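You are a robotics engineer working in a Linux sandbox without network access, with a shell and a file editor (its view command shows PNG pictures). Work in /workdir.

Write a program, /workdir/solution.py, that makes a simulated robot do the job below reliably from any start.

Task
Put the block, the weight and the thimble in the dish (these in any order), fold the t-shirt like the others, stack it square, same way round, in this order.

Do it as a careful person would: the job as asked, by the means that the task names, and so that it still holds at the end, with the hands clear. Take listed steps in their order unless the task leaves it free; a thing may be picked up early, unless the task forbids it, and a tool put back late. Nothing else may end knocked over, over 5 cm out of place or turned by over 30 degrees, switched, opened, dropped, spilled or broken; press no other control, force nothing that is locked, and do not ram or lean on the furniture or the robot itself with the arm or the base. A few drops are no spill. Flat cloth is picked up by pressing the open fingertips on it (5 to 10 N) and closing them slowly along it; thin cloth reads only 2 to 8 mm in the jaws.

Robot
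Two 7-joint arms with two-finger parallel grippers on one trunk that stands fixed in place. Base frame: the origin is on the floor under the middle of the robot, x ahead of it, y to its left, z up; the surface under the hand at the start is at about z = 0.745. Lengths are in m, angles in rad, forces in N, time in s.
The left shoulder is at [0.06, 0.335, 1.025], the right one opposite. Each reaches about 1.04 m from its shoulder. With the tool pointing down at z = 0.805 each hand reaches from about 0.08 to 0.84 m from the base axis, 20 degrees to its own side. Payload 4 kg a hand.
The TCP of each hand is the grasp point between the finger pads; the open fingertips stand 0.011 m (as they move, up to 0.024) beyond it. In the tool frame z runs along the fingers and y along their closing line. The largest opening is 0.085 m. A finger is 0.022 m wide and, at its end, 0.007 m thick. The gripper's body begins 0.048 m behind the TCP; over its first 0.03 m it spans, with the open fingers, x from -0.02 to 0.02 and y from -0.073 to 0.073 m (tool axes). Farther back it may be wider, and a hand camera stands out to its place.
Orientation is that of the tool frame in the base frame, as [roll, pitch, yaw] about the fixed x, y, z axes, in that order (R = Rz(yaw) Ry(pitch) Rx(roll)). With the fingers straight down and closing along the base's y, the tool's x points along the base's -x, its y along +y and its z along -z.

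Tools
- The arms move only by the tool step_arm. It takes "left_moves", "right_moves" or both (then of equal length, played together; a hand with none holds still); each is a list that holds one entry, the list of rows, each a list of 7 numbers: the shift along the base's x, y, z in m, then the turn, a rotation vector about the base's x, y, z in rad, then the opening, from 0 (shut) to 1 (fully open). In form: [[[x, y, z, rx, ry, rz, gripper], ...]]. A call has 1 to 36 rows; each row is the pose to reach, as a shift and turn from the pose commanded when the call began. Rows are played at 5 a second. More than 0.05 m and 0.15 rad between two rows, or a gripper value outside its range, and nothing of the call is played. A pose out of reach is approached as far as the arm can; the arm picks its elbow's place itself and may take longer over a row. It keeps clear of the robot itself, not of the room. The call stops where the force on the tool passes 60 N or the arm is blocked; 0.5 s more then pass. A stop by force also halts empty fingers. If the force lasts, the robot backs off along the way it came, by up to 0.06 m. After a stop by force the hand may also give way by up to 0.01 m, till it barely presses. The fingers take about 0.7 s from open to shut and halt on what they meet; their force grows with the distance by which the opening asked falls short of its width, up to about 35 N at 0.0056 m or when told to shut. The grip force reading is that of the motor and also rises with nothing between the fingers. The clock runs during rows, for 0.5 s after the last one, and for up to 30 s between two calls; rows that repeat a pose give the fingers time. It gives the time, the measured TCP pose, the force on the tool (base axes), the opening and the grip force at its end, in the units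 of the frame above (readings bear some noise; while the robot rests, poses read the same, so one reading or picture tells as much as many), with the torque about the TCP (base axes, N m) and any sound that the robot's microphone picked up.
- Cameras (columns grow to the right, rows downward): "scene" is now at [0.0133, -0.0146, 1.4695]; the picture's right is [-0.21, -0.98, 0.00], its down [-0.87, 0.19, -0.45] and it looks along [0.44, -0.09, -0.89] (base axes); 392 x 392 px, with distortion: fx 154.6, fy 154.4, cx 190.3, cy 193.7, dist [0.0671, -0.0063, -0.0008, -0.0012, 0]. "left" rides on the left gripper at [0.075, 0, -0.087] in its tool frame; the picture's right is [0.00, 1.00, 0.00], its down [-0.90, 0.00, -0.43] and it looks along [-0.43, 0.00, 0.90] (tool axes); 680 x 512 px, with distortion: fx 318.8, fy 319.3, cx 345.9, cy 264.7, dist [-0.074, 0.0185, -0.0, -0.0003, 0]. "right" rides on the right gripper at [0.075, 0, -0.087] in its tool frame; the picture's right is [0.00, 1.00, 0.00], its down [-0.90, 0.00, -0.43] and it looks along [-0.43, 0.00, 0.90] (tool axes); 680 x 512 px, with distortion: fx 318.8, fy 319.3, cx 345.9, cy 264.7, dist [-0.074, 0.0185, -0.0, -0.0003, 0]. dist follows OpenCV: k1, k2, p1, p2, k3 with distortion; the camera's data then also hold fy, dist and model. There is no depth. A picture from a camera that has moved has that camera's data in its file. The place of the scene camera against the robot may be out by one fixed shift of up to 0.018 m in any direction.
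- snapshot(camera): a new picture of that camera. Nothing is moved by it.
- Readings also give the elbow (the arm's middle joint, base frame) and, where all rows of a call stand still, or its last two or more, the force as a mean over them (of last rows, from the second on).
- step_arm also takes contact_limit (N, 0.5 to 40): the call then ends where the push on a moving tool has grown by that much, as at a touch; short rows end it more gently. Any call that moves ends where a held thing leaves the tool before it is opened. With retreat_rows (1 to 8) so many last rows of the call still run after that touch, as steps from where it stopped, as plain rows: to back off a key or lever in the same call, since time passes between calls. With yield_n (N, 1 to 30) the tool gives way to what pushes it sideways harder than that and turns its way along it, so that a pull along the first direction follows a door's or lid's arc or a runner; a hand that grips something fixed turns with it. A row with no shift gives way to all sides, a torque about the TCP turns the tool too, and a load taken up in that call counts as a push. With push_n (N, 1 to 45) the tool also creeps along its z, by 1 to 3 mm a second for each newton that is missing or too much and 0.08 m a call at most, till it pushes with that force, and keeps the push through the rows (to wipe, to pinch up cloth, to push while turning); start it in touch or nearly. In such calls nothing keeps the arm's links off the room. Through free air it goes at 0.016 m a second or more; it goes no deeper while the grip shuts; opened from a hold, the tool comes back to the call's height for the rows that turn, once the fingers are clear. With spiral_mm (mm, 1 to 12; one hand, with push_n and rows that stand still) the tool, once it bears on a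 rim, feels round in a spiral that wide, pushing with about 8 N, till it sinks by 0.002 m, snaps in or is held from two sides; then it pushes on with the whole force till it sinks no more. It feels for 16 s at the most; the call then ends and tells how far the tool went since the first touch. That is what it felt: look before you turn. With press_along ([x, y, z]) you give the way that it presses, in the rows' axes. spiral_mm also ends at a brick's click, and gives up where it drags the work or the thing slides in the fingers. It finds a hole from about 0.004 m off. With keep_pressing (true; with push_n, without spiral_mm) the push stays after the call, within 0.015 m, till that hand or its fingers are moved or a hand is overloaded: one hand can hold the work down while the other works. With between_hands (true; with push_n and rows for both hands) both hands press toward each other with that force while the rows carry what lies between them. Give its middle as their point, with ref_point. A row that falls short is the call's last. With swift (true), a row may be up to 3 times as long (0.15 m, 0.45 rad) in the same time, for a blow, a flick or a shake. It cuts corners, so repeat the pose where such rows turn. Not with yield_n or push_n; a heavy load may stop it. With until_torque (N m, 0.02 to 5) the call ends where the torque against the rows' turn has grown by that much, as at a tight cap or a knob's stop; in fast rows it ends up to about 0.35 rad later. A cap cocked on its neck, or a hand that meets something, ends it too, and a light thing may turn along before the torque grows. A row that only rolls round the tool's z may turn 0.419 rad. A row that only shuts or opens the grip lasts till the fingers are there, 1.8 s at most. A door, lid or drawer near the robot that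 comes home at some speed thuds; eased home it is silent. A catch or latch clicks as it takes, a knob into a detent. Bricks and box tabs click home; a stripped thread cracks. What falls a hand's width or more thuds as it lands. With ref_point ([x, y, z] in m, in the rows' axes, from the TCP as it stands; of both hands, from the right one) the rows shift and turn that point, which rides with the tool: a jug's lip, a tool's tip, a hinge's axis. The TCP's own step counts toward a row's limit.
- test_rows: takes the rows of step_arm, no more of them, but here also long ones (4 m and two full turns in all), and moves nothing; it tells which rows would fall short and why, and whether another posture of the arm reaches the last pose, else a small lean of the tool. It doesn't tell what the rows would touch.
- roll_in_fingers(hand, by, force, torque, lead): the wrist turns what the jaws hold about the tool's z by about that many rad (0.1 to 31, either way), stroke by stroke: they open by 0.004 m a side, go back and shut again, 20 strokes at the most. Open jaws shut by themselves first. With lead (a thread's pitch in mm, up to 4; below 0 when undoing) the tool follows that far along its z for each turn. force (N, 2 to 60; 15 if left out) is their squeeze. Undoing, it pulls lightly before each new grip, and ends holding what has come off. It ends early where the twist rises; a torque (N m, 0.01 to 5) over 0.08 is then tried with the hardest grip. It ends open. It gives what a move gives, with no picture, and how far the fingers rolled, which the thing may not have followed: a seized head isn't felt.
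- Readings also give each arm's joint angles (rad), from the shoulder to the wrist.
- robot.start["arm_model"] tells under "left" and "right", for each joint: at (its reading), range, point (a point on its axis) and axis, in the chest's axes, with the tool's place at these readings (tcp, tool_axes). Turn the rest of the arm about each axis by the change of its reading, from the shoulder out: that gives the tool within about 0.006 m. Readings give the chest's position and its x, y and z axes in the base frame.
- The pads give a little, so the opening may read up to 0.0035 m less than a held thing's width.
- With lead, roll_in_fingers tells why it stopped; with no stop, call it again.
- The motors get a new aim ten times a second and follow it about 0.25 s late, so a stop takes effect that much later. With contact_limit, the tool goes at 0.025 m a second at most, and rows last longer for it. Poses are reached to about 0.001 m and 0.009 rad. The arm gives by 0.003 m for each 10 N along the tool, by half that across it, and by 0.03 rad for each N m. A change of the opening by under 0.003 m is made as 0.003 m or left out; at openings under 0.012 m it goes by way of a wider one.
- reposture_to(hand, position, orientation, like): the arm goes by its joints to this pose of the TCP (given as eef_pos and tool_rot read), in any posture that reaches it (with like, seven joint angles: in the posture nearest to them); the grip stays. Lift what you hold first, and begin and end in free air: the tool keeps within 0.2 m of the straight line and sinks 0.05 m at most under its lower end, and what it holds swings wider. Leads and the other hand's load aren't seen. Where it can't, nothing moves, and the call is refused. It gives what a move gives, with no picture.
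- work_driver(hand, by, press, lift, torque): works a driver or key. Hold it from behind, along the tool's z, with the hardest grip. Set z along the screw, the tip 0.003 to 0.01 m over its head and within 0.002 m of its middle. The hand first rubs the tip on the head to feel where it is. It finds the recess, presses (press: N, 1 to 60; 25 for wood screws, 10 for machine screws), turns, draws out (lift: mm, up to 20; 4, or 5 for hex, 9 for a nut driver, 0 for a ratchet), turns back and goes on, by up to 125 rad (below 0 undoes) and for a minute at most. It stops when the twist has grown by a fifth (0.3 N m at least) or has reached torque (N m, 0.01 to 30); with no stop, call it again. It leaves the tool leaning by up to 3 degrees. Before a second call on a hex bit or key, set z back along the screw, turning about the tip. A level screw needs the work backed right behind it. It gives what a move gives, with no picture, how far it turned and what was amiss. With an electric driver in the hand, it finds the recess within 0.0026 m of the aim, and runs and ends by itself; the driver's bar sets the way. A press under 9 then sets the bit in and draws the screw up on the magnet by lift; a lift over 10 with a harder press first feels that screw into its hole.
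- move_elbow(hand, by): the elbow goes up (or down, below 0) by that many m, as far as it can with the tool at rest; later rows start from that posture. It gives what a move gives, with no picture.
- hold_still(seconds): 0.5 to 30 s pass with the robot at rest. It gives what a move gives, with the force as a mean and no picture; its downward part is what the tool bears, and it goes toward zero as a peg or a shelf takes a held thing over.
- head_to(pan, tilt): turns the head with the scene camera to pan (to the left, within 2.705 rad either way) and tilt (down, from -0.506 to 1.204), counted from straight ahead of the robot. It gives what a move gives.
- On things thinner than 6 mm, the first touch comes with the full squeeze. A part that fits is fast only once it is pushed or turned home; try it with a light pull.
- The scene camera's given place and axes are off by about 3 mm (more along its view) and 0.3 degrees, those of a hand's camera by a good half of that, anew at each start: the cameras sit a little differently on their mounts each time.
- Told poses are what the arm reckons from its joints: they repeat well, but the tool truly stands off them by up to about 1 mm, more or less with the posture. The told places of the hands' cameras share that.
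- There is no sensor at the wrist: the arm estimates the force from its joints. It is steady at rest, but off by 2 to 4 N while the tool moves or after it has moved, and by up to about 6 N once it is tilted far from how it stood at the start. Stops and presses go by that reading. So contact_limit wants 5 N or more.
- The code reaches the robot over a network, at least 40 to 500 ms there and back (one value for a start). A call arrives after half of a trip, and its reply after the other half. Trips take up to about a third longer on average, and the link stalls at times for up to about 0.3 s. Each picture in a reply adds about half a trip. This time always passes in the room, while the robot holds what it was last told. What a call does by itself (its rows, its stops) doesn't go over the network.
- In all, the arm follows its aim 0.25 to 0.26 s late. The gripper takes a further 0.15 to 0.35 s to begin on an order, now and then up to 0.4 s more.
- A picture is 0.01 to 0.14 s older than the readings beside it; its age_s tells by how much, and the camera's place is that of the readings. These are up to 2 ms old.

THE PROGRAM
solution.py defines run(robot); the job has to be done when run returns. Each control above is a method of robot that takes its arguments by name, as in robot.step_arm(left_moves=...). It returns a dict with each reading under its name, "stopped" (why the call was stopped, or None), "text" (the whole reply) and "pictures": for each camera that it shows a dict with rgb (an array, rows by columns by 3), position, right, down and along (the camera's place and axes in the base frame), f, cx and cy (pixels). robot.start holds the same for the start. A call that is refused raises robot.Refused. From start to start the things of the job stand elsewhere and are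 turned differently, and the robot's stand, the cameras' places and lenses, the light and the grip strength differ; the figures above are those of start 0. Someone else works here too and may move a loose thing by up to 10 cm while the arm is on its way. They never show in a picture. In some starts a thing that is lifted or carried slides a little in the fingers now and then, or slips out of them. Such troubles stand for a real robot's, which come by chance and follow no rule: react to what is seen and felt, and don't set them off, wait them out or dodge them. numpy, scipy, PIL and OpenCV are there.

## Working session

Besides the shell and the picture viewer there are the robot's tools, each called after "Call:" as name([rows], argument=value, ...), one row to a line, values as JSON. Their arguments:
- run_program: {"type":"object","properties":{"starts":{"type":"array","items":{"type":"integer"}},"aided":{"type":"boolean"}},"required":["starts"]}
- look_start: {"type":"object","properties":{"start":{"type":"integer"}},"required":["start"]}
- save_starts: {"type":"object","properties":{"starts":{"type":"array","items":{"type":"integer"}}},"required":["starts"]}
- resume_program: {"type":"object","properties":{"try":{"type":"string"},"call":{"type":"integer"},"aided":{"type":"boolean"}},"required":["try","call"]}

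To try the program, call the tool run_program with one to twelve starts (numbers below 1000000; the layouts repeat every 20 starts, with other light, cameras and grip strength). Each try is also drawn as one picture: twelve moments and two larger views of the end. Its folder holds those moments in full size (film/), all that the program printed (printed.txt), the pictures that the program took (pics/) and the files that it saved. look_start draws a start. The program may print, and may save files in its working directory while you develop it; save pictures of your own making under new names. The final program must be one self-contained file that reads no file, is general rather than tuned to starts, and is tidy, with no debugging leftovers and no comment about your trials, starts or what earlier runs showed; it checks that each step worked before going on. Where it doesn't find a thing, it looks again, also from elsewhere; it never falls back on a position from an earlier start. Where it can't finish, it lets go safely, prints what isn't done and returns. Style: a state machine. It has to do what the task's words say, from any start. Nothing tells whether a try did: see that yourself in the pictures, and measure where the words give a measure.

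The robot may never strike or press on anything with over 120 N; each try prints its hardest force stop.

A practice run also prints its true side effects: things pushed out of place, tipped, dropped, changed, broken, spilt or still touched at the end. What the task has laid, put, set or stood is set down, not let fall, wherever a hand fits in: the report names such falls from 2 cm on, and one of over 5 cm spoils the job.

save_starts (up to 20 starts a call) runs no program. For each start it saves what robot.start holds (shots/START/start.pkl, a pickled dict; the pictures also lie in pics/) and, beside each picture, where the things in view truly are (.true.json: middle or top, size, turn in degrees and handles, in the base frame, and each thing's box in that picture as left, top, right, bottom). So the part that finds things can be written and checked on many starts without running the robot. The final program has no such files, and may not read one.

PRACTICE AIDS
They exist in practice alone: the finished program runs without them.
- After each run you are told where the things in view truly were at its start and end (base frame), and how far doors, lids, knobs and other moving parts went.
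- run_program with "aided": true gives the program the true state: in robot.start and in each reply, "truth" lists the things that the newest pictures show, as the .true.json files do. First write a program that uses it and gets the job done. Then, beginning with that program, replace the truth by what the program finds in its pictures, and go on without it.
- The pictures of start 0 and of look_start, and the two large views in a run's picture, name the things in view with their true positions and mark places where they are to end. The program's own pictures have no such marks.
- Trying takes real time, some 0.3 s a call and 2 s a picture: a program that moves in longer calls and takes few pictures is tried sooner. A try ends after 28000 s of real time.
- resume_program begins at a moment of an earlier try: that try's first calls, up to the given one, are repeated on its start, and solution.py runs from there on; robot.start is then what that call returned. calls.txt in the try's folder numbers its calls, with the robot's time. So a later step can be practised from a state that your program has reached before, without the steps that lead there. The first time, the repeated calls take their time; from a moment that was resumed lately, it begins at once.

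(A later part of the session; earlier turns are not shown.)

```bash
cd /workdir; sed -n 1010,1315p dev/core.py
```

```text
        self.carry(thing, hand, [leave.shifted(z=-0.006)], step=0.005, contact_limit=6)
        arms.set_gap({hand: arms.width(hand) + 0.009})
        self.places[thing] = thing.at(leave.tip[:2], dish.heading)
        arms.go({hand: [arms.now(hand).backed_off(0.05)]}, step=0.02)

    def seek_dish(self):
        self.look_at_dish(self.dish.centre if self.dish else self.shirt.point(-0.1, 0.3))
        return self.clear_thing

    def clear_thing(self):
        thing = self.waiting[0]
        if carry := self.approach(thing):
            hand, take, leave = carry
            high = self.pick(thing, hand, take)
            self.place(thing, hand, leave.shifted(z=max(high, 0.0)))
        self.waiting.pop(0)
        return self.clear_thing if self.waiting else self.check_dish

    def check_dish(self):
        view = self.look_at_dish(self.dish.centre)
        for thing in THINGS:
            self.places[thing] = self.sight(thing, view, self.places[thing].centre) or self.search(thing)
        self.waiting = [thing for thing in THINGS if not self.in_dish(thing, self.places[thing])]
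        if self.waiting:
            raise Trouble(f"the {self.waiting[0].name} is not well inside the dish", redo=self.clear_thing)
        return self.fold_left

    # -- folding

    def pinch(self, pinches):
        """Pinch up the cloth's edge with both hands.  Returns the pinches as they were made."""
        arms = self.arms
        arms.travel({hand: pinch.aim.backed_off(0.05) for hand, pinch in pinches.items()})
        for hand, pinch in pinches.items():
            plan = Plan(arms.view(hand), pinch.edge, pinch.height, 0.05, 0.0007)
            edge, _ = fit_edge(plan.xy[plan.cloth], pinch.edge, pinch.outward, 0.014)
            if np.linalg.norm(edge - pinch.edge) > 0.014:
                raise Trouble("the cloth's edge is not where it was")
            pinches[hand] = replace(pinch, edge=edge)
        arms.go({hand: [pinch.aim.backed_off(0.015), pinch.aim] for hand, pinch in pinches.items()}, step=0.02)
        arms.press(pinches, 7)
        # The inner finger stays on its spot while the outer one scoops up the edge.
        arms.move({hand: [arms.now(hand).shifted(-unit(pinch.outward) * (pinch.pose.gap / 2 - 0.002), gap=0.0)]
                   for hand, pinch in pinches.items()}, rows=6, rest=1, push_n=7)
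        if any(arms.width(hand) < pinch.thinnest for hand, pinch in pinches.items()):
            self.release({hand: unit(pinch.outward) * 0.02 for hand, pinch in pinches.items()}, rise=0.004)
            raise Trouble("a pinch did not catch all layers of the cloth")
        return pinches

    def draw(self, paths, **how):
        """Move both hands with the cloth in them."""
        arrived = self.arms.move(paths, **how)
        if any(self.arms.width(hand) < 0.0005 for hand in paths):
            raise Trouble("the cloth slipped out of the fingers")
        if not arrived:
            raise Trouble("the hands were stopped with the cloth in them")

    def release(self, strokes, rise=0.0):
        """Open a little and stroke outward, so that the pinched bit unrolls and lies flat."""
        arms = self.arms
        gaps = {hand: max(0.013, arms.width(hand) + 0.008) for hand in strokes}
        arms.set_gap(gaps, rest=2)
        arms.go({hand: [arms.now(hand).shifted(stroke, rise, gap=gaps[hand] + 0.014)]
                 for hand, stroke in strokes.items()}, step=0.012)
        arms.go({hand: [arms.now(hand).shifted(stroke / 4, 0.05)] for hand, stroke in strokes.items()})

    def fold_side(self, side, points):
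        """Fold one side in: its own hand takes the cuff, the other hand the corner of the hem."""
        sign, other = SIDE[side], OTHER[side]
        flank = Flank.find(points, sign, self.shirt.heading)
        if flank is None:
            return
        outward = flank.heading + 90 * sign
        out = unit(outward)
        if self.body_width is None:
            self.body_width = (flank.hem_corner - extreme(points, flank.heading - 135 * sign)) @ out
        spine = flank.hem_corner - out * self.body_width / 2
        cuff_yaw = nearest_angle(flank.cuff_outward - 90 * sign, 0)
        pinches = self.pinch({
            side: Pinch(flank.cuff, flank.cuff_outward, 0.04,
                        Aim(None, cuff_yaw, unit(cuff_yaw) * 8, 0.046).tipped(flank.cuff_outward + 180, 2.5), 0.0008),
            other: Pinch(flank.hem_corner + 0.02 * unit(flank.heading), outward, 0.031,
                         Aim(None, flank.heading, -out * 3, 0.036), 0.0008)})
        end_yaw = flank.heading - 0.8 * (cuff_yaw - flank.heading)
        ends = {side: Aim(None, end_yaw, unit(end_yaw) * 12, 0.0), other: Aim(None, flank.heading, out * 10, 0.0)}
        creases = {side: FOLDED_WIDTH / 2 + 0.009, other: FOLDED_WIDTH / 2 - 0.001}
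        heights = {side: 0.015 if side == "left" else 0.026, other: 0.012}
        paths = {}
        for hand, pinch in pinches.items():
            radius = (pinch.inner - spine) @ out - creases[hand]
            start = replace(self.arms.now(hand), tip=at_height(pinch.inner, CLOTH))
            end = reachable(hand, replace(ends[hand], tip=at_height(pinch.inner - 2 * radius * out, CLOTH)))
            # A path close to a triangle leaves the flap hanging slack, so the shirt stays put.
            paths[hand] = [start.toward(end, t).shifted(
                z=radius * (0.65 * (1 - abs(2 * t - 1)) + 0.25 * np.sin(np.pi * t))
                + max(0.012 * min(1, 4 * t), heights[hand] * t ** 2)).on_corner()
                for t in np.linspace(0, 1, 17)[1:]]
        self.draw(paths)
        self.release({side: unit(2 * flank.heading - flank.cuff_outward) * 0.052, other: -out * 0.025})
        self.shirt = replace(self.shirt, centre=spine + unit(flank.heading) * self.shirt.length / 2,
                             heading=flank.heading)

    def fold_left(self):
        self.fold_side("left", self.look_at_spread_shirt()[1])
        return self.shift_shirt

    def slide(self, paths, force):
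        """Press on the cloth at the first aim of each path and take it along over the table."""
        arms = self.arms
        arms.travel({hand: path[0].shifted(z=0.04) for hand, path in paths.items()})
        arms.go({hand: path[:1] for hand, path in paths.items()}, step=0.02)
        arms.press(paths, force)
        arms.move({hand: [replace(aim, tip=at_height(aim.tip, arms.now(hand).tip[2])) for aim in path[1:]]
                   for hand, path in paths.items()}, step=0.015, rest=1, push_n=force)
        arms.go({hand: [arms.now(hand).shifted(z=0.06)] for hand in paths})

    def shift_shirt(self):
        """Slide the shirt to where both hands reach its hem and its other side well."""
        hem = self.shirt.point(-self.shirt.length / 2)
        room = self.dish.centre[1] - self.dish.width / 2 - hem[1] - FOLDED_WIDTH / 2 - 0.025
        shift = np.array([max(0.0, 0.36 - hem[0]), np.clip(-0.07 - hem[1], 0.0, max(room, 0.0))])
        if np.linalg.norm(shift) > 0.03:
            self.park("left")
            # Each hand leans a little, which keeps the left wrist clear of the right forearm.
            starts = {hand: Aim(at_height(self.shirt.point(along), TABLE - 0.006), self.shirt.heading + 90 * SIDE[hand],
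                                -7 * SIDE[hand] * self.shirt.aside, OPEN)
                      for hand, along in (("left", -0.13), ("right", 0.105))}
            self.slide({hand: [start, start.shifted(shift)] for hand, start in starts.items()}, 5)
            self.shirt = replace(self.shirt, centre=self.shirt.centre + shift)
            self.park("right")           # its forearm stands over the left wrist
        return self.fold_right

    def fold_right(self):
        _, points = self.look_at_spread_shirt()
        if Flank.find(points, SIDE["left"], self.shirt.heading):
            raise Trouble("the left sleeve did not stay folded in", redo=self.fold_left)
        self.fold_side("right", points)
        return self.fold_half

    def look_at_folded(self, height):
        """The strip or packet on the table, as a rectangle and as points."""
        self.park("left")
        for _ in range(3):
            view = self.arms.look_down("right", self.shirt.centre, 0.24, -90)
            plan = Plan(view, self.shirt.centre, height, 0.4)
            part = plan.cloth_at(self.shirt.centre)
            self.shirt = fit_patch(plan.xy[part], self.shirt.heading)
            if plan.whole(part):
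                return plan.xy[part]
        raise Trouble("the whole t-shirt does not come into view")

    def pinch_end(self, points, outward, hold, bite, thickness, thinnest):
        """Take one end of the strip or packet with both hands.  Returns the hold as made, and its middle."""
        patch = self.shirt
        gap = bite + 0.008
        tilt = -np.sign(unit(outward) @ patch.ahead) * np.degrees(thickness / gap)
        middle, outward = fit_edge(points, patch.centre, outward, 0.4 * patch.width)
        heading = nearest_angle(outward, patch.heading, 180)
        across = unit(heading + 90)
        pinches = self.pinch({hand: Pinch(middle + across * sign * hold.half_span, outward, bite,
                                          edge_aim(hand, None, heading, hold.yaw[hand], hold.inward[hand], tilt, gap),
                                          thinnest, CLOTH + thickness) for hand, sign in SIDE.items()})
        left, right = (self.arms.now(hand).tip[:2] for hand in SIDE)
        inner = np.mean([pinch.inner for pinch in pinches.values()], axis=0)
        return (replace(hold, half_span=(left - right) @ across / 2),
                inner + across * (((left + right) / 2 - inner) @ across))

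    def fold_half(self):
        """Bring the hem up to the collar."""
        points = self.look_at_folded(CLOTH + 0.002)
        strip = self.shirt
        if strip.width > FOLDED_WIDTH + 0.04:
            raise Trouble("the right side did not stay folded in", redo=self.fold_right)
        if strip.length < FOLDED_LENGTH + 0.05:
            return self.turn_packet
        bite = 0.046
        hold = EdgeHold(0.355 * strip.width, {"left": 90, "right": -90}, {"left": 22, "right": 22})
        hold, middle = self.pinch_end(points, strip.heading + 180, hold, bite, 0.003, 0.0035)
        crease = strip.length - FOLDED_LENGTH
        radius = crease - bite

        def station(along, z, pitch):
            return middle + along * strip.ahead, CLOTH + z, strip.heading, pitch

        # Lifting back toward the robot drags the collar within reach.
        back = min(0.0, 0.37 - middle[0])
        self.draw(hold.paths([station(0.003, 0.05, 4), station(back, radius, 4)]), step=0.02, rest=2)
        plan = Plan(self.arms.view("right"), middle + 0.3 * strip.ahead, CLOTH, 0.25)
        lying = plan.xy[plan.cloth_at(middle + 0.28 * strip.ahead, 0.005)]
        collar = np.percentile((lying - middle) @ strip.ahead, 99.97)
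        fold = collar - strip.length + crease
        self.draw(hold.paths([station(fold, radius + 0.004, -3), station(fold + 0.6 * radius, 0.55 * radius, -9),
                              station(fold + radius - 0.008, 0.018, -12)]), step=0.02, rest=2)
        self.release({hand: strip.ahead * 0.065 for hand in SIDE}, rise=-0.003)
        self.shirt = replace(strip, centre=middle + strip.ahead * (fold + collar) / 2, length=collar - fold)
        return self.turn_packet

    def turn_packet(self):
        """Turn the packet half round on the table, so that its fold is at the far end."""
        self.look_at_folded(TABLE + 0.012)
        packet = self.shirt
        if packet.length > FOLDED_LENGTH + 0.05:
            raise Trouble("the t-shirt did not stay folded in half", redo=self.fold_half)
        self.folded = True
        start = Aim.upright(packet.point(-0.01), TABLE - 0.006, packet.heading - 90)
        goal = np.array([0.5, min(packet.centre[1], self.dish.centre[1] - self.dish.width / 2 - 0.16)])
        clear = replace(start, tip=at_height((start.tip[0], goal[1]), TABLE))
        self.slide({"right": [start, clear, Aim.upright(goal, TABLE, -271)]}, 7)
        self.shirt = replace(packet, centre=goal - [0.01, 0], heading=0.0)
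        return self.ease_pile

    # -- stacking

    def look_at_pile(self):
        self.park("left")
        near = self.pile.centre if self.pile else self.shirt.point(0, -0.35)
        for offset in ((0, 0), (0, 0), (0, 0), (0.15, 0), (-0.15, 0)):
            view = self.arms.look_down("right", near + offset, 0.27, -90)
            plan = Plan(view, near + offset, TABLE + 0.036, 0.3, 0.001)
            for part in plan.blobs(plan.cloth, 0.003, 0.012):
                if self.shirt.distance(plan.xy[part].mean(axis=0)) > 0.03:
                    pile = fit_patch(plan.xy[part], 0.0)
                    if plan.whole(part) and np.linalg.norm(pile.centre - near - offset) < 0.025:
                        self.pile = pile
                        return
                    near = pile.centre
        raise Trouble("the pile is not in sight")

    def ease_pile(self):
        """If the left hand cannot reach well past the pile, push the pile's far end a little toward it."""
        arms = self.arms
        for _ in range(3):
            self.look_at_pile()
            pile = self.pile
            home = self.pile_home = self.pile_home or pile
            goals = [pile] + [goal for goal in (pile.turned(angle, -0.1) for angle in range(3, 21))
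                              if goal.heading - home.heading < 20 and np.linalg.norm(goal.centre - home.centre) < 0.035]
            goal = next((goal for goal in goals if Laying.reach(goal) >= 0.036), goals[-1])
            if goal is pile:
                break
            side = -(pile.width + FINGER_WIDTH) / 2 - 0.006
            start, end = (Aim.upright(patch.point(0.075, across), TABLE + 0.006, patch.heading - 90, 0.0)
                          for patch, across in ((pile, side - 0.012), (goal, side)))
            arms.travel({"right": start.shifted(z=0.06)})
            if not arms.move({"right": [start]}, step=0.01, contact_limit=8):
                raise Trouble("the fingers met something beside the pile")
            arms.go({"right": [end, end.shifted(-0.012 * goal.aside)]}, step=0.006)
        else:
            self.look_at_pile()
        return self.stack

    def stray_on_pile(self):
        """How far the collar of the packet, still held, lies to the left of the pile's middle."""
        plan = Plan(self.arms.view("left"), self.pile.point(0.08), PILE_TOP + 0.02, 0.17, 0.001)
        offset = collar_offset(plan.xy[plan.cloth_at(self.pile.point(0.06), 0.005)], self.pile)
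        return 0.0 if offset is None else offset - 0.004     # the slanting view shows it a little too far left

    def stack(self):
        """Take the packet up by its fold and lay it on the pile, anew if it comes to lie askew."""
        points = self.look_at_folded(TABLE + 0.012)
        packet, pile = self.shirt, self.pile
        if max(abs(packet.length - FOLDED_LENGTH), abs(packet.width - FOLDED_WIDTH)) > 0.04:
            self.folded = False
            raise Unfinished("the folded t-shirt is out of shape")
        if Laying.reach(pile) < -pile.length / 2:
            raise Unfinished("the pile is out of the left hand's reach")
        hold, middle = self.pinch_end(points, packet.heading, Laying.HOLD, Laying.BITE, 0.0063, 0.005)
        laying = Laying(hold, packet, middle, replace(pile, centre=pile.point(0, packet.local(middle)[1])))
        self.draw(laying.lift(), step=0.025)
        self.draw(laying.carry(), step=0.025, rest=3)
        for tries_left in (1, 0):
            self.draw(laying.lower(), step=0.02, rest=1)
            self.draw(laying.wipe(), step=0.015, rest=2)
            stray = self.stray_on_pile()
            if abs(stray) < 0.015 or not tries_left:
                break
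            self.draw(laying.peel(), step=0.02, rest=4)
            laying.uneven += 0.5 * np.clip(stray, -0.035, 0.035)
        return self.leave_packet

    def leave_packet(self):
        if min(self.arms.width(hand) for hand in SIDE) < 0.012:
            self.release({hand: -self.pile.ahead * (Laying.BITE + 0.01) for hand in SIDE}, rise=-0.004)
        return self.check_stack

    def check_stack(self):
        self.park("left")
        view = self.arms.look_down("right", self.pile.centre, 0.29, self.pile.heading + Laying.HOLD.yaw["right"])
        plan = Plan(view, self.pile.centre, PILE_TOP + 0.015, 0.3, 0.001)
        points = plan.xy[plan.cloth_at(self.pile.centre)]
        edges = np.abs(np.percentile(self.pile.local(points), [0.1, 99.9], axis=0))
        overhang = np.abs(edges - [self.pile.length / 2, self.pile.width / 2]).max()
        stray = abs(collar_offset(points, self.pile) or 0.0)
        if max(overhang, stray) > 0.025:
            raise Unfinished(f"the edges lie up to {overhang * 100:.1f} cm and the collar {stray * 100:.1f} cm off")
        self.stacked = True
        print("Done: the things are in the dish and the t-shirt is folded and stacked.")


def run(robot):
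    job = Job(robot)
    try:
        job.run(job.survey)
    except Unfinished as reason:
        job.let_go()
        print(f"Stopped because {reason}. Not done: {'; '.join(job.not_done())}.")
```

```bash
cd /workdir; cat mk.py; cat runs/040_start3014/printed.txt; ls runs/040_start3014; sed -n 357,406p dev/core.py
```

```text
#!/usr/bin/env python
# mk.py [stop=STATE] [verb=N] [resume=path.pk] [as=STATE] [extra=file]
import sys,base64,re,os
o=dict(a.split('=',1) for a in sys.argv[1:])
core=open('/workdir/dev/core.py').read()
states=sorted(set(re.findall(r'return self\.(\w+)(?: if [^\n]* else self\.(\w+))?\n',core[core.index('class Job'):])))
names={n for p in states for n in p if n}|{'survey'}
names={n for n in names if f'def {n}(self)' in core}
res=None
if 'resume' in o:
    b=os.path.basename(o['resume'])[:-3].split('_',2)
    res=(o.get('as',b[2]),int(b[1]),base64.b64encode(open(o['resume'],'rb').read()).decode())
    print('resume at call',res[1],res[0])
wrap=[n for n in ("pinch","draw") if f"def {n}(" in core and "nowrap" not in o]
cfg=f"\nSTOP={o.get('stop')!r}; VERB={int(o.get('verb',1))}; RESUME={res!r}; STATES={sorted(names)!r}; WRAP={wrap!r}\n"
extra=open(o['extra']).read() if 'extra' in o else ''
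open('/workdir/solution.py','w').write(core+'\n'+extra+cfg+open('/workdir/dev/debug.py').read())
compile(open('/workdir/solution.py').read(),'s','exec'); print(sorted(names))
clear_thing: the hand was stopped with the weight in it
fold_left: a hand was stopped on its way
fold_left: a hand was stopped on its way
fold_left: a hand was stopped on its way
fold_left: a hand was stopped on its way
fold_left: a hand was stopped on its way
fold_left: a hand was stopped on its way
Stopped because a hand was stopped on its way. Not done: the t-shirt is not folded; the t-shirt is not stacked square on the pile.
calls.txt
film
film.png
pics
printed.txt
solution.py

    Returns its point level with origin and the azimuth of its outward normal.
    """
    across = (points - origin) @ unit(outward + 90)
    along = (points - origin) @ unit(outward)
    middles = np.arange(-span + 0.002, span, 0.004)
    rim = np.array([(middle, along[strip].max()) for middle in middles
                    if (strip := np.abs(across - middle) <= 0.002).any()]).reshape(-1, 2)
    if len(rim) < max(3, len(middles) / 3):
        raise Trouble("an edge of the cloth is not in sight")
    first, second = np.triu_indices(len(rim), max(1, len(rim) // 3))
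    slope = np.median((rim[second, 1] - rim[first, 1]) / (rim[second, 0] - rim[first, 0]))
    offset = np.median(rim[:, 1] - slope * rim[:, 0])
    return origin + offset * unit(outward), outward - float(np.degrees(np.arctan(slope)))


def extreme(points, direction):
    """The middle of the points that lie farthest along the azimuth."""
    along = points @ unit(direction)
    return points[along > along.max() - 0.001].mean(axis=0)


def fit_patch(points, heading):
    """A folded garment's rectangle, from its two long edges and its ends."""
    rough = Patch.around(points, heading)
    (left, to_left), (right, to_right) = (
        fit_edge(points, rough.centre, rough.heading + 90 * sign, 0.36 * rough.length) for sign in (1, -1))
    heading = (to_left + to_right) / 2
    middle = (left + right) / 2
    start, end = np.percentile((points - middle) @ unit(heading), [0.05, 99.95])
    return Patch(middle + unit(heading) * (start + end) / 2, heading, end - start, np.linalg.norm(left - right))


@dataclass(frozen=True)
class Flank:
    """One side of a shirt that is still spread: its seam and its cuff."""
    hem_corner: np.ndarray
    heading: float
    cuff: np.ndarray
    cuff_outward: float

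    @staticmethod
    def find(points, sign, heading):
        """The flank on that side, or None if no sleeve stands out there."""
        corner = extreme(points, heading + 135 * sign)
        seam, outward = fit_edge(points, corner + 0.11 * unit(heading), heading + 90 * sign, 0.09)
        heading = outward - 90 * sign
        corner = seam + unit(heading) * ((corner - seam) @ unit(heading))
        sleeve = points[(points - seam) @ unit(outward) > 0.015]
        if len(sleeve) < 0.025 * len(points):
```

```bash
cd /workdir; ./mk.py verb=2 stop=shift_shirt; diff dev/core_038.py dev/core.py | head -150
```

```text
['check_dish', 'check_stack', 'clear_thing', 'ease_pile', 'fold_half', 'fold_left', 'fold_right', 'leave_packet', 'seek_dish', 'shift_shirt', 'stack', 'survey', 'turn_packet']
171c171
<     inwards, pitches = np.meshgrid(inward + np.arange(-10.0, 26), np.arange(-35.0, 91))
---
>     inwards, pitches = np.meshgrid(inward + np.arange(-10.0, 38), np.arange(-35.0, 91))
676c676
<     HOLD = EdgeHold(0.38 * FOLDED_WIDTH, {"left": 90, "right": -270}, {"left": 42, "right": 0})
---
>     HOLD = EdgeHold(0.38 * FOLDED_WIDTH, {"left": 90, "right": -270}, {"left": 30, "right": 0})
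692,698d691
<     @classmethod
<     def hold_for(cls, pile, beyond):
<         """The left hand leans inward no more than it will have to over the pile."""
<         tip = cls.SHUT.tip("left", pile.point(beyond), cls.LOWEST, pile.heading)
<         needed, _ = edge_leans("left", tip, pile.heading, 30, 30) or (42, 0)
<         return replace(cls.HOLD, inward={"left": float(np.clip(needed, 30, 42)), "right": 0})
< 
715c708
<             drop, far, end = self.packet.length - bite, self.pile.length / 2, bite - self.packet.length / 2 + 0.005
---
>             drop, far, end = self.packet.length - bite, self.pile.length / 2, bite - self.packet.length / 2 + 0.001
1139,1141c1132,1135
<             for hand in SIDE:            # coming from the sides keeps the elbows apart
<                 self.park(hand)
<             starts = {hand: Aim.upright(self.shirt.point(along), TABLE - 0.007, self.shirt.heading + 90 * SIDE[hand])
---
>             self.park("left")
>             # Each hand leans a little, which keeps the left wrist clear of the right forearm.
>             starts = {hand: Aim(at_height(self.shirt.point(along), TABLE - 0.006), self.shirt.heading + 90 * SIDE[hand],
>                                 -7 * SIDE[hand] * self.shirt.aside, OPEN)
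1270c1264,1265
<         return collar_offset(plan.xy[plan.cloth_at(self.pile.point(0.06), 0.005)], self.pile) or 0.0
---
>         offset = collar_offset(plan.xy[plan.cloth_at(self.pile.point(0.06), 0.005)], self.pile)
>         return 0.0 if offset is None else offset - 0.004     # the slanting view shows it a little too far left
1279,1280c1274
<         beyond = pile.length / 2 + Laying.reach(pile)
<         if beyond < 0:
---
>         if Laying.reach(pile) < -pile.length / 2:
1282,1283c1276
<         hold, middle = self.pinch_end(points, packet.heading, Laying.hold_for(pile, beyond),
<                                       Laying.BITE, 0.0063, 0.005)
---
>         hold, middle = self.pinch_end(points, packet.heading, Laying.HOLD, Laying.BITE, 0.0063, 0.005)
1291c1284
<             if abs(stray) < 0.02 or not tries_left:
---
>             if abs(stray) < 0.015 or not tries_left:
1294c1287
<             laying.uneven += 0.6 * np.clip(stray, -0.035, 0.035)
---
>             laying.uneven += 0.5 * np.clip(stray, -0.035, 0.035)
```

Call:
run_program(starts=[3010,3014], aided=true)

```text
start 3010: the program ran to its end; ended at 225 s after 103 calls; force stops 0; side effects: none; picture: runs/041_start3010/film.png
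truly, at the start (base frame, m): block middle [0.477, -0.167, 0.766], turned -87.0 degrees; dish top [0.497, 0.123, 0.749], turned -90.0 degrees; weight middle [0.607, -0.257, 0.765], turned 90.0 degrees; thimble middle [0.587, -0.077, 0.761], turned 90.0 degrees; yellow t-shirt middle [0.618, -0.167, 0.747], its own corners (two of the hem, then the upper outer ends) [[0.387, -0.333, 0.747], [0.387, 0.0, 0.747], [0.733, 0.086, 0.748], [0.733, -0.419, 0.748]], the middle of its top edge [0.821, -0.167, 0.747], 100% lying open; dish middle [0.497, 0.123, 0.755], turned -90.0 degrees; folded yellow t-shirt middle [0.595, -0.56, 0.776], turned -108.0 degrees; folded yellow t-shirt middle [0.604, -0.558, 0.755], turned -111.0 degrees
truly, at the end (base frame, m): block middle [0.494, 0.142, 0.766], turned 180.0 degrees; dish top [0.497, 0.123, 0.749], turned -90.0 degrees; weight middle [0.458, 0.092, 0.767], turned 88.0 degrees; thimble middle [0.545, 0.092, 0.761], turned 90.0 degrees; yellow t-shirt middle [0.618, -0.167, 0.747], its own corners (two of the hem, then the upper outer ends) [[0.387, -0.333, 0.747], [0.387, 0.0, 0.747], [0.733, 0.086, 0.748], [0.733, -0.419, 0.748]], the middle of its top edge [0.821, -0.167, 0.747], 100% lying open; dish middle [0.497, 0.123, 0.755], turned -90.0 degrees
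[0. 0.] w0.0851 F[-0. -1. -0.] el[0.116 0.391 1.438] q[-0.74  0.21 -0.87  1.83  0.17  1.18  1.92]

fold_left c93  dish(0.495,0.123 h0.0 0.208x0.128) pile(0.590,-0.559 h-18.4 0.214x0.200)   c94 ok=True r [ 0.555 -0.169  1.105] want [ 0.555 -0.169  1.105] y-3 l[0. 0.] w0.0851 F[ 0. -2. -1.] el[ 0.36  -0.38   1.316] q[ 2.94 -0.82  1.65  0.91  0.9   1.96  2.28]
   c96 ok=False l [0.659 0.075 0.867] want [0.686 0.049 0.8  ] y32 l[8. 2.] w0.0498 F[-1.  2.  1.] el[0.4   0.278 1.267] q[ 0.17  0.97 -0.69  1.    0.68  1.27  1.75] r [ 0.434 -0.045  0.9  ] want [ 0.408 -0.015  0.799] y0 l[-0. -3.] w0.0403 F[-0. -2.  0.] el[ 0.418 -0.347  1.246] q[ 3.06 -1.03  1.61  1.62  1.04  1.55  1.62]
   c97 ok=False l [0.634 0.099 0.878] want [0.686 0.049 0.8  ] y32 l[8. 2.] w0.0536 F[-0.  0.  1.] el[0.381 0.305 1.296] q[ 0.1   0.88 -0.71  1.16  0.67  1.22  1.68] r [ 0.438 -0.047  0.906] want [ 0.408 -0.015  0.799] y0 l[-0. -3.] w0.0456 F[ 0. -2. -1.] el[ 0.42  -0.348  1.242] q[ 3.06 -1.04  1.59  1.6   1.05  1.58  1.63]
fold_left: a hand was stopped on its way
   c98 ok=True r [ 0.4   -0.57   0.985] want [ 0.4   -0.57   0.985] y-95 l[0. 0.] w0.0851 F[-0.  0. -1.] el[ 0.1   -0.656  1.289] q[ 1.66 -0.91  1.4   1.66  0.89  1.65  1.23]
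   c99 ok=True l [0.4   0.33  0.985] want [0.4   0.33  0.985] y59 l[0. 0.] w0.0851 F[ 0. -1.  0.] el[0.117 0.391 1.437] q[-0.73  0.21 -0.87  1.83  0.18  1.18  1.92]

fold_left c99  dish(0.495,0.123 h0.0 0.208x0.128) pile(0.590,-0.559 h-18.4 0.214x0.200)   c100 ok=True r [ 0.555 -0.169  1.105] want [ 0.556 -0.169  1.105] y-3 l[0. 0.] w0.0851 F[-1. -1. -1.] el[ 0.359 -0.381  1.317] q[ 2.93 -0.82  1.66  0.91  0.89  1.95  2.28]
   c102 ok=False l [0.66  0.074 0.867] want [0.686 0.049 0.8  ] y33 l[8. 2.] w0.0502 F[-1. -0.  0.] el[0.401 0.28  1.267] q[ 0.16  0.97 -0.7   1.01  0.7   1.27  1.73] r [ 0.434 -0.046  0.901] want [ 0.407 -0.015  0.799] y0 l[-0. -3.] w0.0407 F[-0. -0. -1.] el[ 0.409 -0.347  1.26 ] q[ 3.06 -0.99  1.66  1.62  1.    1.5   1.65]
   c103 ok=False l [0.634 0.101 0.879] want [0.686 0.049 0.8  ] y33 l[8. 2.] w0.0536 F[-0.  0.  1.] el[0.383 0.304 1.293] q[ 0.1   0.89 -0.72  1.15  0.68  1.24  1.68] r [ 0.439 -0.046  0.906] want [ 0.407 -0.015  0.799] y0 l[-0. -3.] w0.0448 F[-1. -1.  1.] el[ 0.41  -0.347  1.258] q[ 3.06 -1.    1.65  1.6   1.    1.53  1.66]
fold_left: a hand was stopped on its way
Stopped because a hand was stopped on its way. Not done: the t-shirt is not folded; the t-shirt is not stacked square on the pile.
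end c103 real=306

start 3014: the program ran to its end; ended at 211 s after 103 calls; force stops 0; side effects: none; picture: runs/041_start3014/film.png
truly, at the start (base frame, m): block middle [0.477, -0.167, 0.766], turned -87.0 degrees; dish top [0.497, 0.123, 0.749], turned -90.0 degrees; weight middle [0.61, -0.254, 0.765], turned 89.0 degrees; thimble middle [0.587, -0.077, 0.761], turned 90.0 degrees; yellow t-shirt middle [0.618, -0.167, 0.747], its own corners (two of the hem, then the upper outer ends) [[0.387, -0.333, 0.747], [0.387, 0.0, 0.747], [0.733, 0.086, 0.748], [0.733, -0.419, 0.748]], the middle of its top edge [0.821, -0.167, 0.747], 100% lying open; dish middle [0.497, 0.123, 0.755], turned -90.0 degrees; folded yellow t-shirt middle [0.581, -0.546, 0.776], turned -94.0 degrees; folded yellow t-shirt middle [0.591, -0.547, 0.755], turned -97.0 degrees
truly, at the end (base frame, m): block middle [0.491, 0.146, 0.766], turned 180.0 degrees; dish top [0.497, 0.123, 0.749], turned -90.0 degrees; weight middle [0.456, 0.094, 0.767], turned 79.0 degrees; thimble middle [0.542, 0.091, 0.761], turned 90.0 degrees; yellow t-shirt middle [0.618, -0.167, 0.747], its own corners (two of the hem, then the upper outer ends) [[0.387, -0.333, 0.747], [0.387, 0.0, 0.747], [0.733, 0.086, 0.748], [0.733, -0.419, 0.748]], the middle of its top edge [0.821, -0.167, 0.747], 100% lying open; dish middle [0.497, 0.123, 0.755], turned -90.0 degrees
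. 0.] w0.0852 F[ 1.  0. -2.] el[0.115 0.377 1.439] q[-0.61  0.18 -0.7   1.83  0.13  1.18  1.97]

fold_left c93  dish(0.495,0.124 h0.0 0.210x0.128) pile(0.577,-0.543 h-5.5 0.214x0.200)   c94 ok=True r [ 0.557 -0.167  1.105] want [ 0.557 -0.167  1.105] y-3 l[0. 0.] w0.0847 F[-0.  0.  0.] el[ 0.363 -0.379  1.313] q[ 2.94 -0.83  1.63  0.9   0.93  1.97  2.27]
   c96 ok=False l [0.636 0.102 0.879] want [0.688 0.051 0.8  ] y32 l[8. 2.] w0.0533 F[-1.  1.  0.] el[0.375 0.293 1.301] q[ 0.14  0.86 -0.61  1.15  0.58  1.21  1.74] r [ 0.442 -0.046  0.908] want [ 0.409 -0.013  0.799] y-0 l[-0. -3.] w0.0449 F[-1. -1.  1.] el[ 0.418 -0.346  1.246] q[ 3.06 -1.03  1.6   1.58  1.04  1.58  1.65]
   c97 ok=False l [0.636 0.102 0.879] want [0.688 0.051 0.8  ] y32 l[8. 2.] w0.0533 F[-0. -0. -0.] el[0.375 0.296 1.302] q[ 0.13  0.86 -0.62  1.16  0.58  1.19  1.74] r [ 0.441 -0.046  0.909] want [ 0.409 -0.013  0.799] y-0 l[-0. -3.] w0.0451 F[-2.  0.  1.] el[ 0.419 -0.348  1.244] q[ 3.06 -1.04  1.59  1.59  1.05  1.58  1.62]
fold_left: a hand was stopped on its way
   c98 ok=True r [ 0.4   -0.568  0.985] want [ 0.4   -0.568  0.985] y-94 l[0. 0.] w0.0852 F[-1.  1.  0.] el[ 0.099 -0.655  1.289] q[ 1.66 -0.91  1.4   1.66  0.89  1.65  1.22]
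   c99 ok=True l [0.4   0.332 0.985] want [0.4   0.332 0.985] y60 l[0. 0.] w0.0847 F[ 0. -0. -2.] el[0.112 0.376 1.44 ] q[-0.62  0.18 -0.71  1.84  0.13  1.17  1.98]

fold_left c99  dish(0.495,0.124 h0.0 0.210x0.128) pile(0.577,-0.543 h-5.5 0.214x0.200)   c100 ok=True r [ 0.557 -0.166  1.105] want [ 0.557 -0.167  1.105] y-3 l[0. 0.] w0.0852 F[-1. -1. -0.] el[ 0.364 -0.377  1.312] q[ 2.95 -0.83  1.63  0.9   0.93  1.97  2.28]
   c102 ok=False l [0.636 0.101 0.878] want [0.688 0.051 0.8  ] y33 l[8. 2.] w0.0535 F[ 0.  0. -0.] el[0.376 0.294 1.3  ] q[ 0.13  0.87 -0.62  1.14  0.58  1.21  1.74] r [ 0.441 -0.047  0.909] want [ 0.409 -0.013  0.799] y-0 l[-0. -3.] w0.0451 F[-1.  1. -0.] el[ 0.419 -0.347  1.244] q[ 3.06 -1.04  1.59  1.58  1.04  1.58  1.64]
   c103 ok=False l [0.635 0.103 0.878] want [0.688 0.051 0.8  ] y33 l[8. 2.] w0.0533 F[-2.  1. -1.] el[0.377 0.296 1.3  ] q[ 0.13  0.87 -0.64  1.15  0.61  1.21  1.72] r [ 0.441 -0.046  0.908] want [ 0.409 -0.013  0.799] y-0 l[-0. -3.] w0.0451 F[-2.  1. -0.] el[ 0.421 -0.347  1.24 ] q[ 3.06 -1.05  1.58  1.59  1.05  1.59  1.62]
fold_left: a hand was stopped on its way
Stopped because a hand was stopped on its way. Not done: the t-shirt is not folded; the t-shirt is not stacked square on the pile.
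end c103 real=309
```

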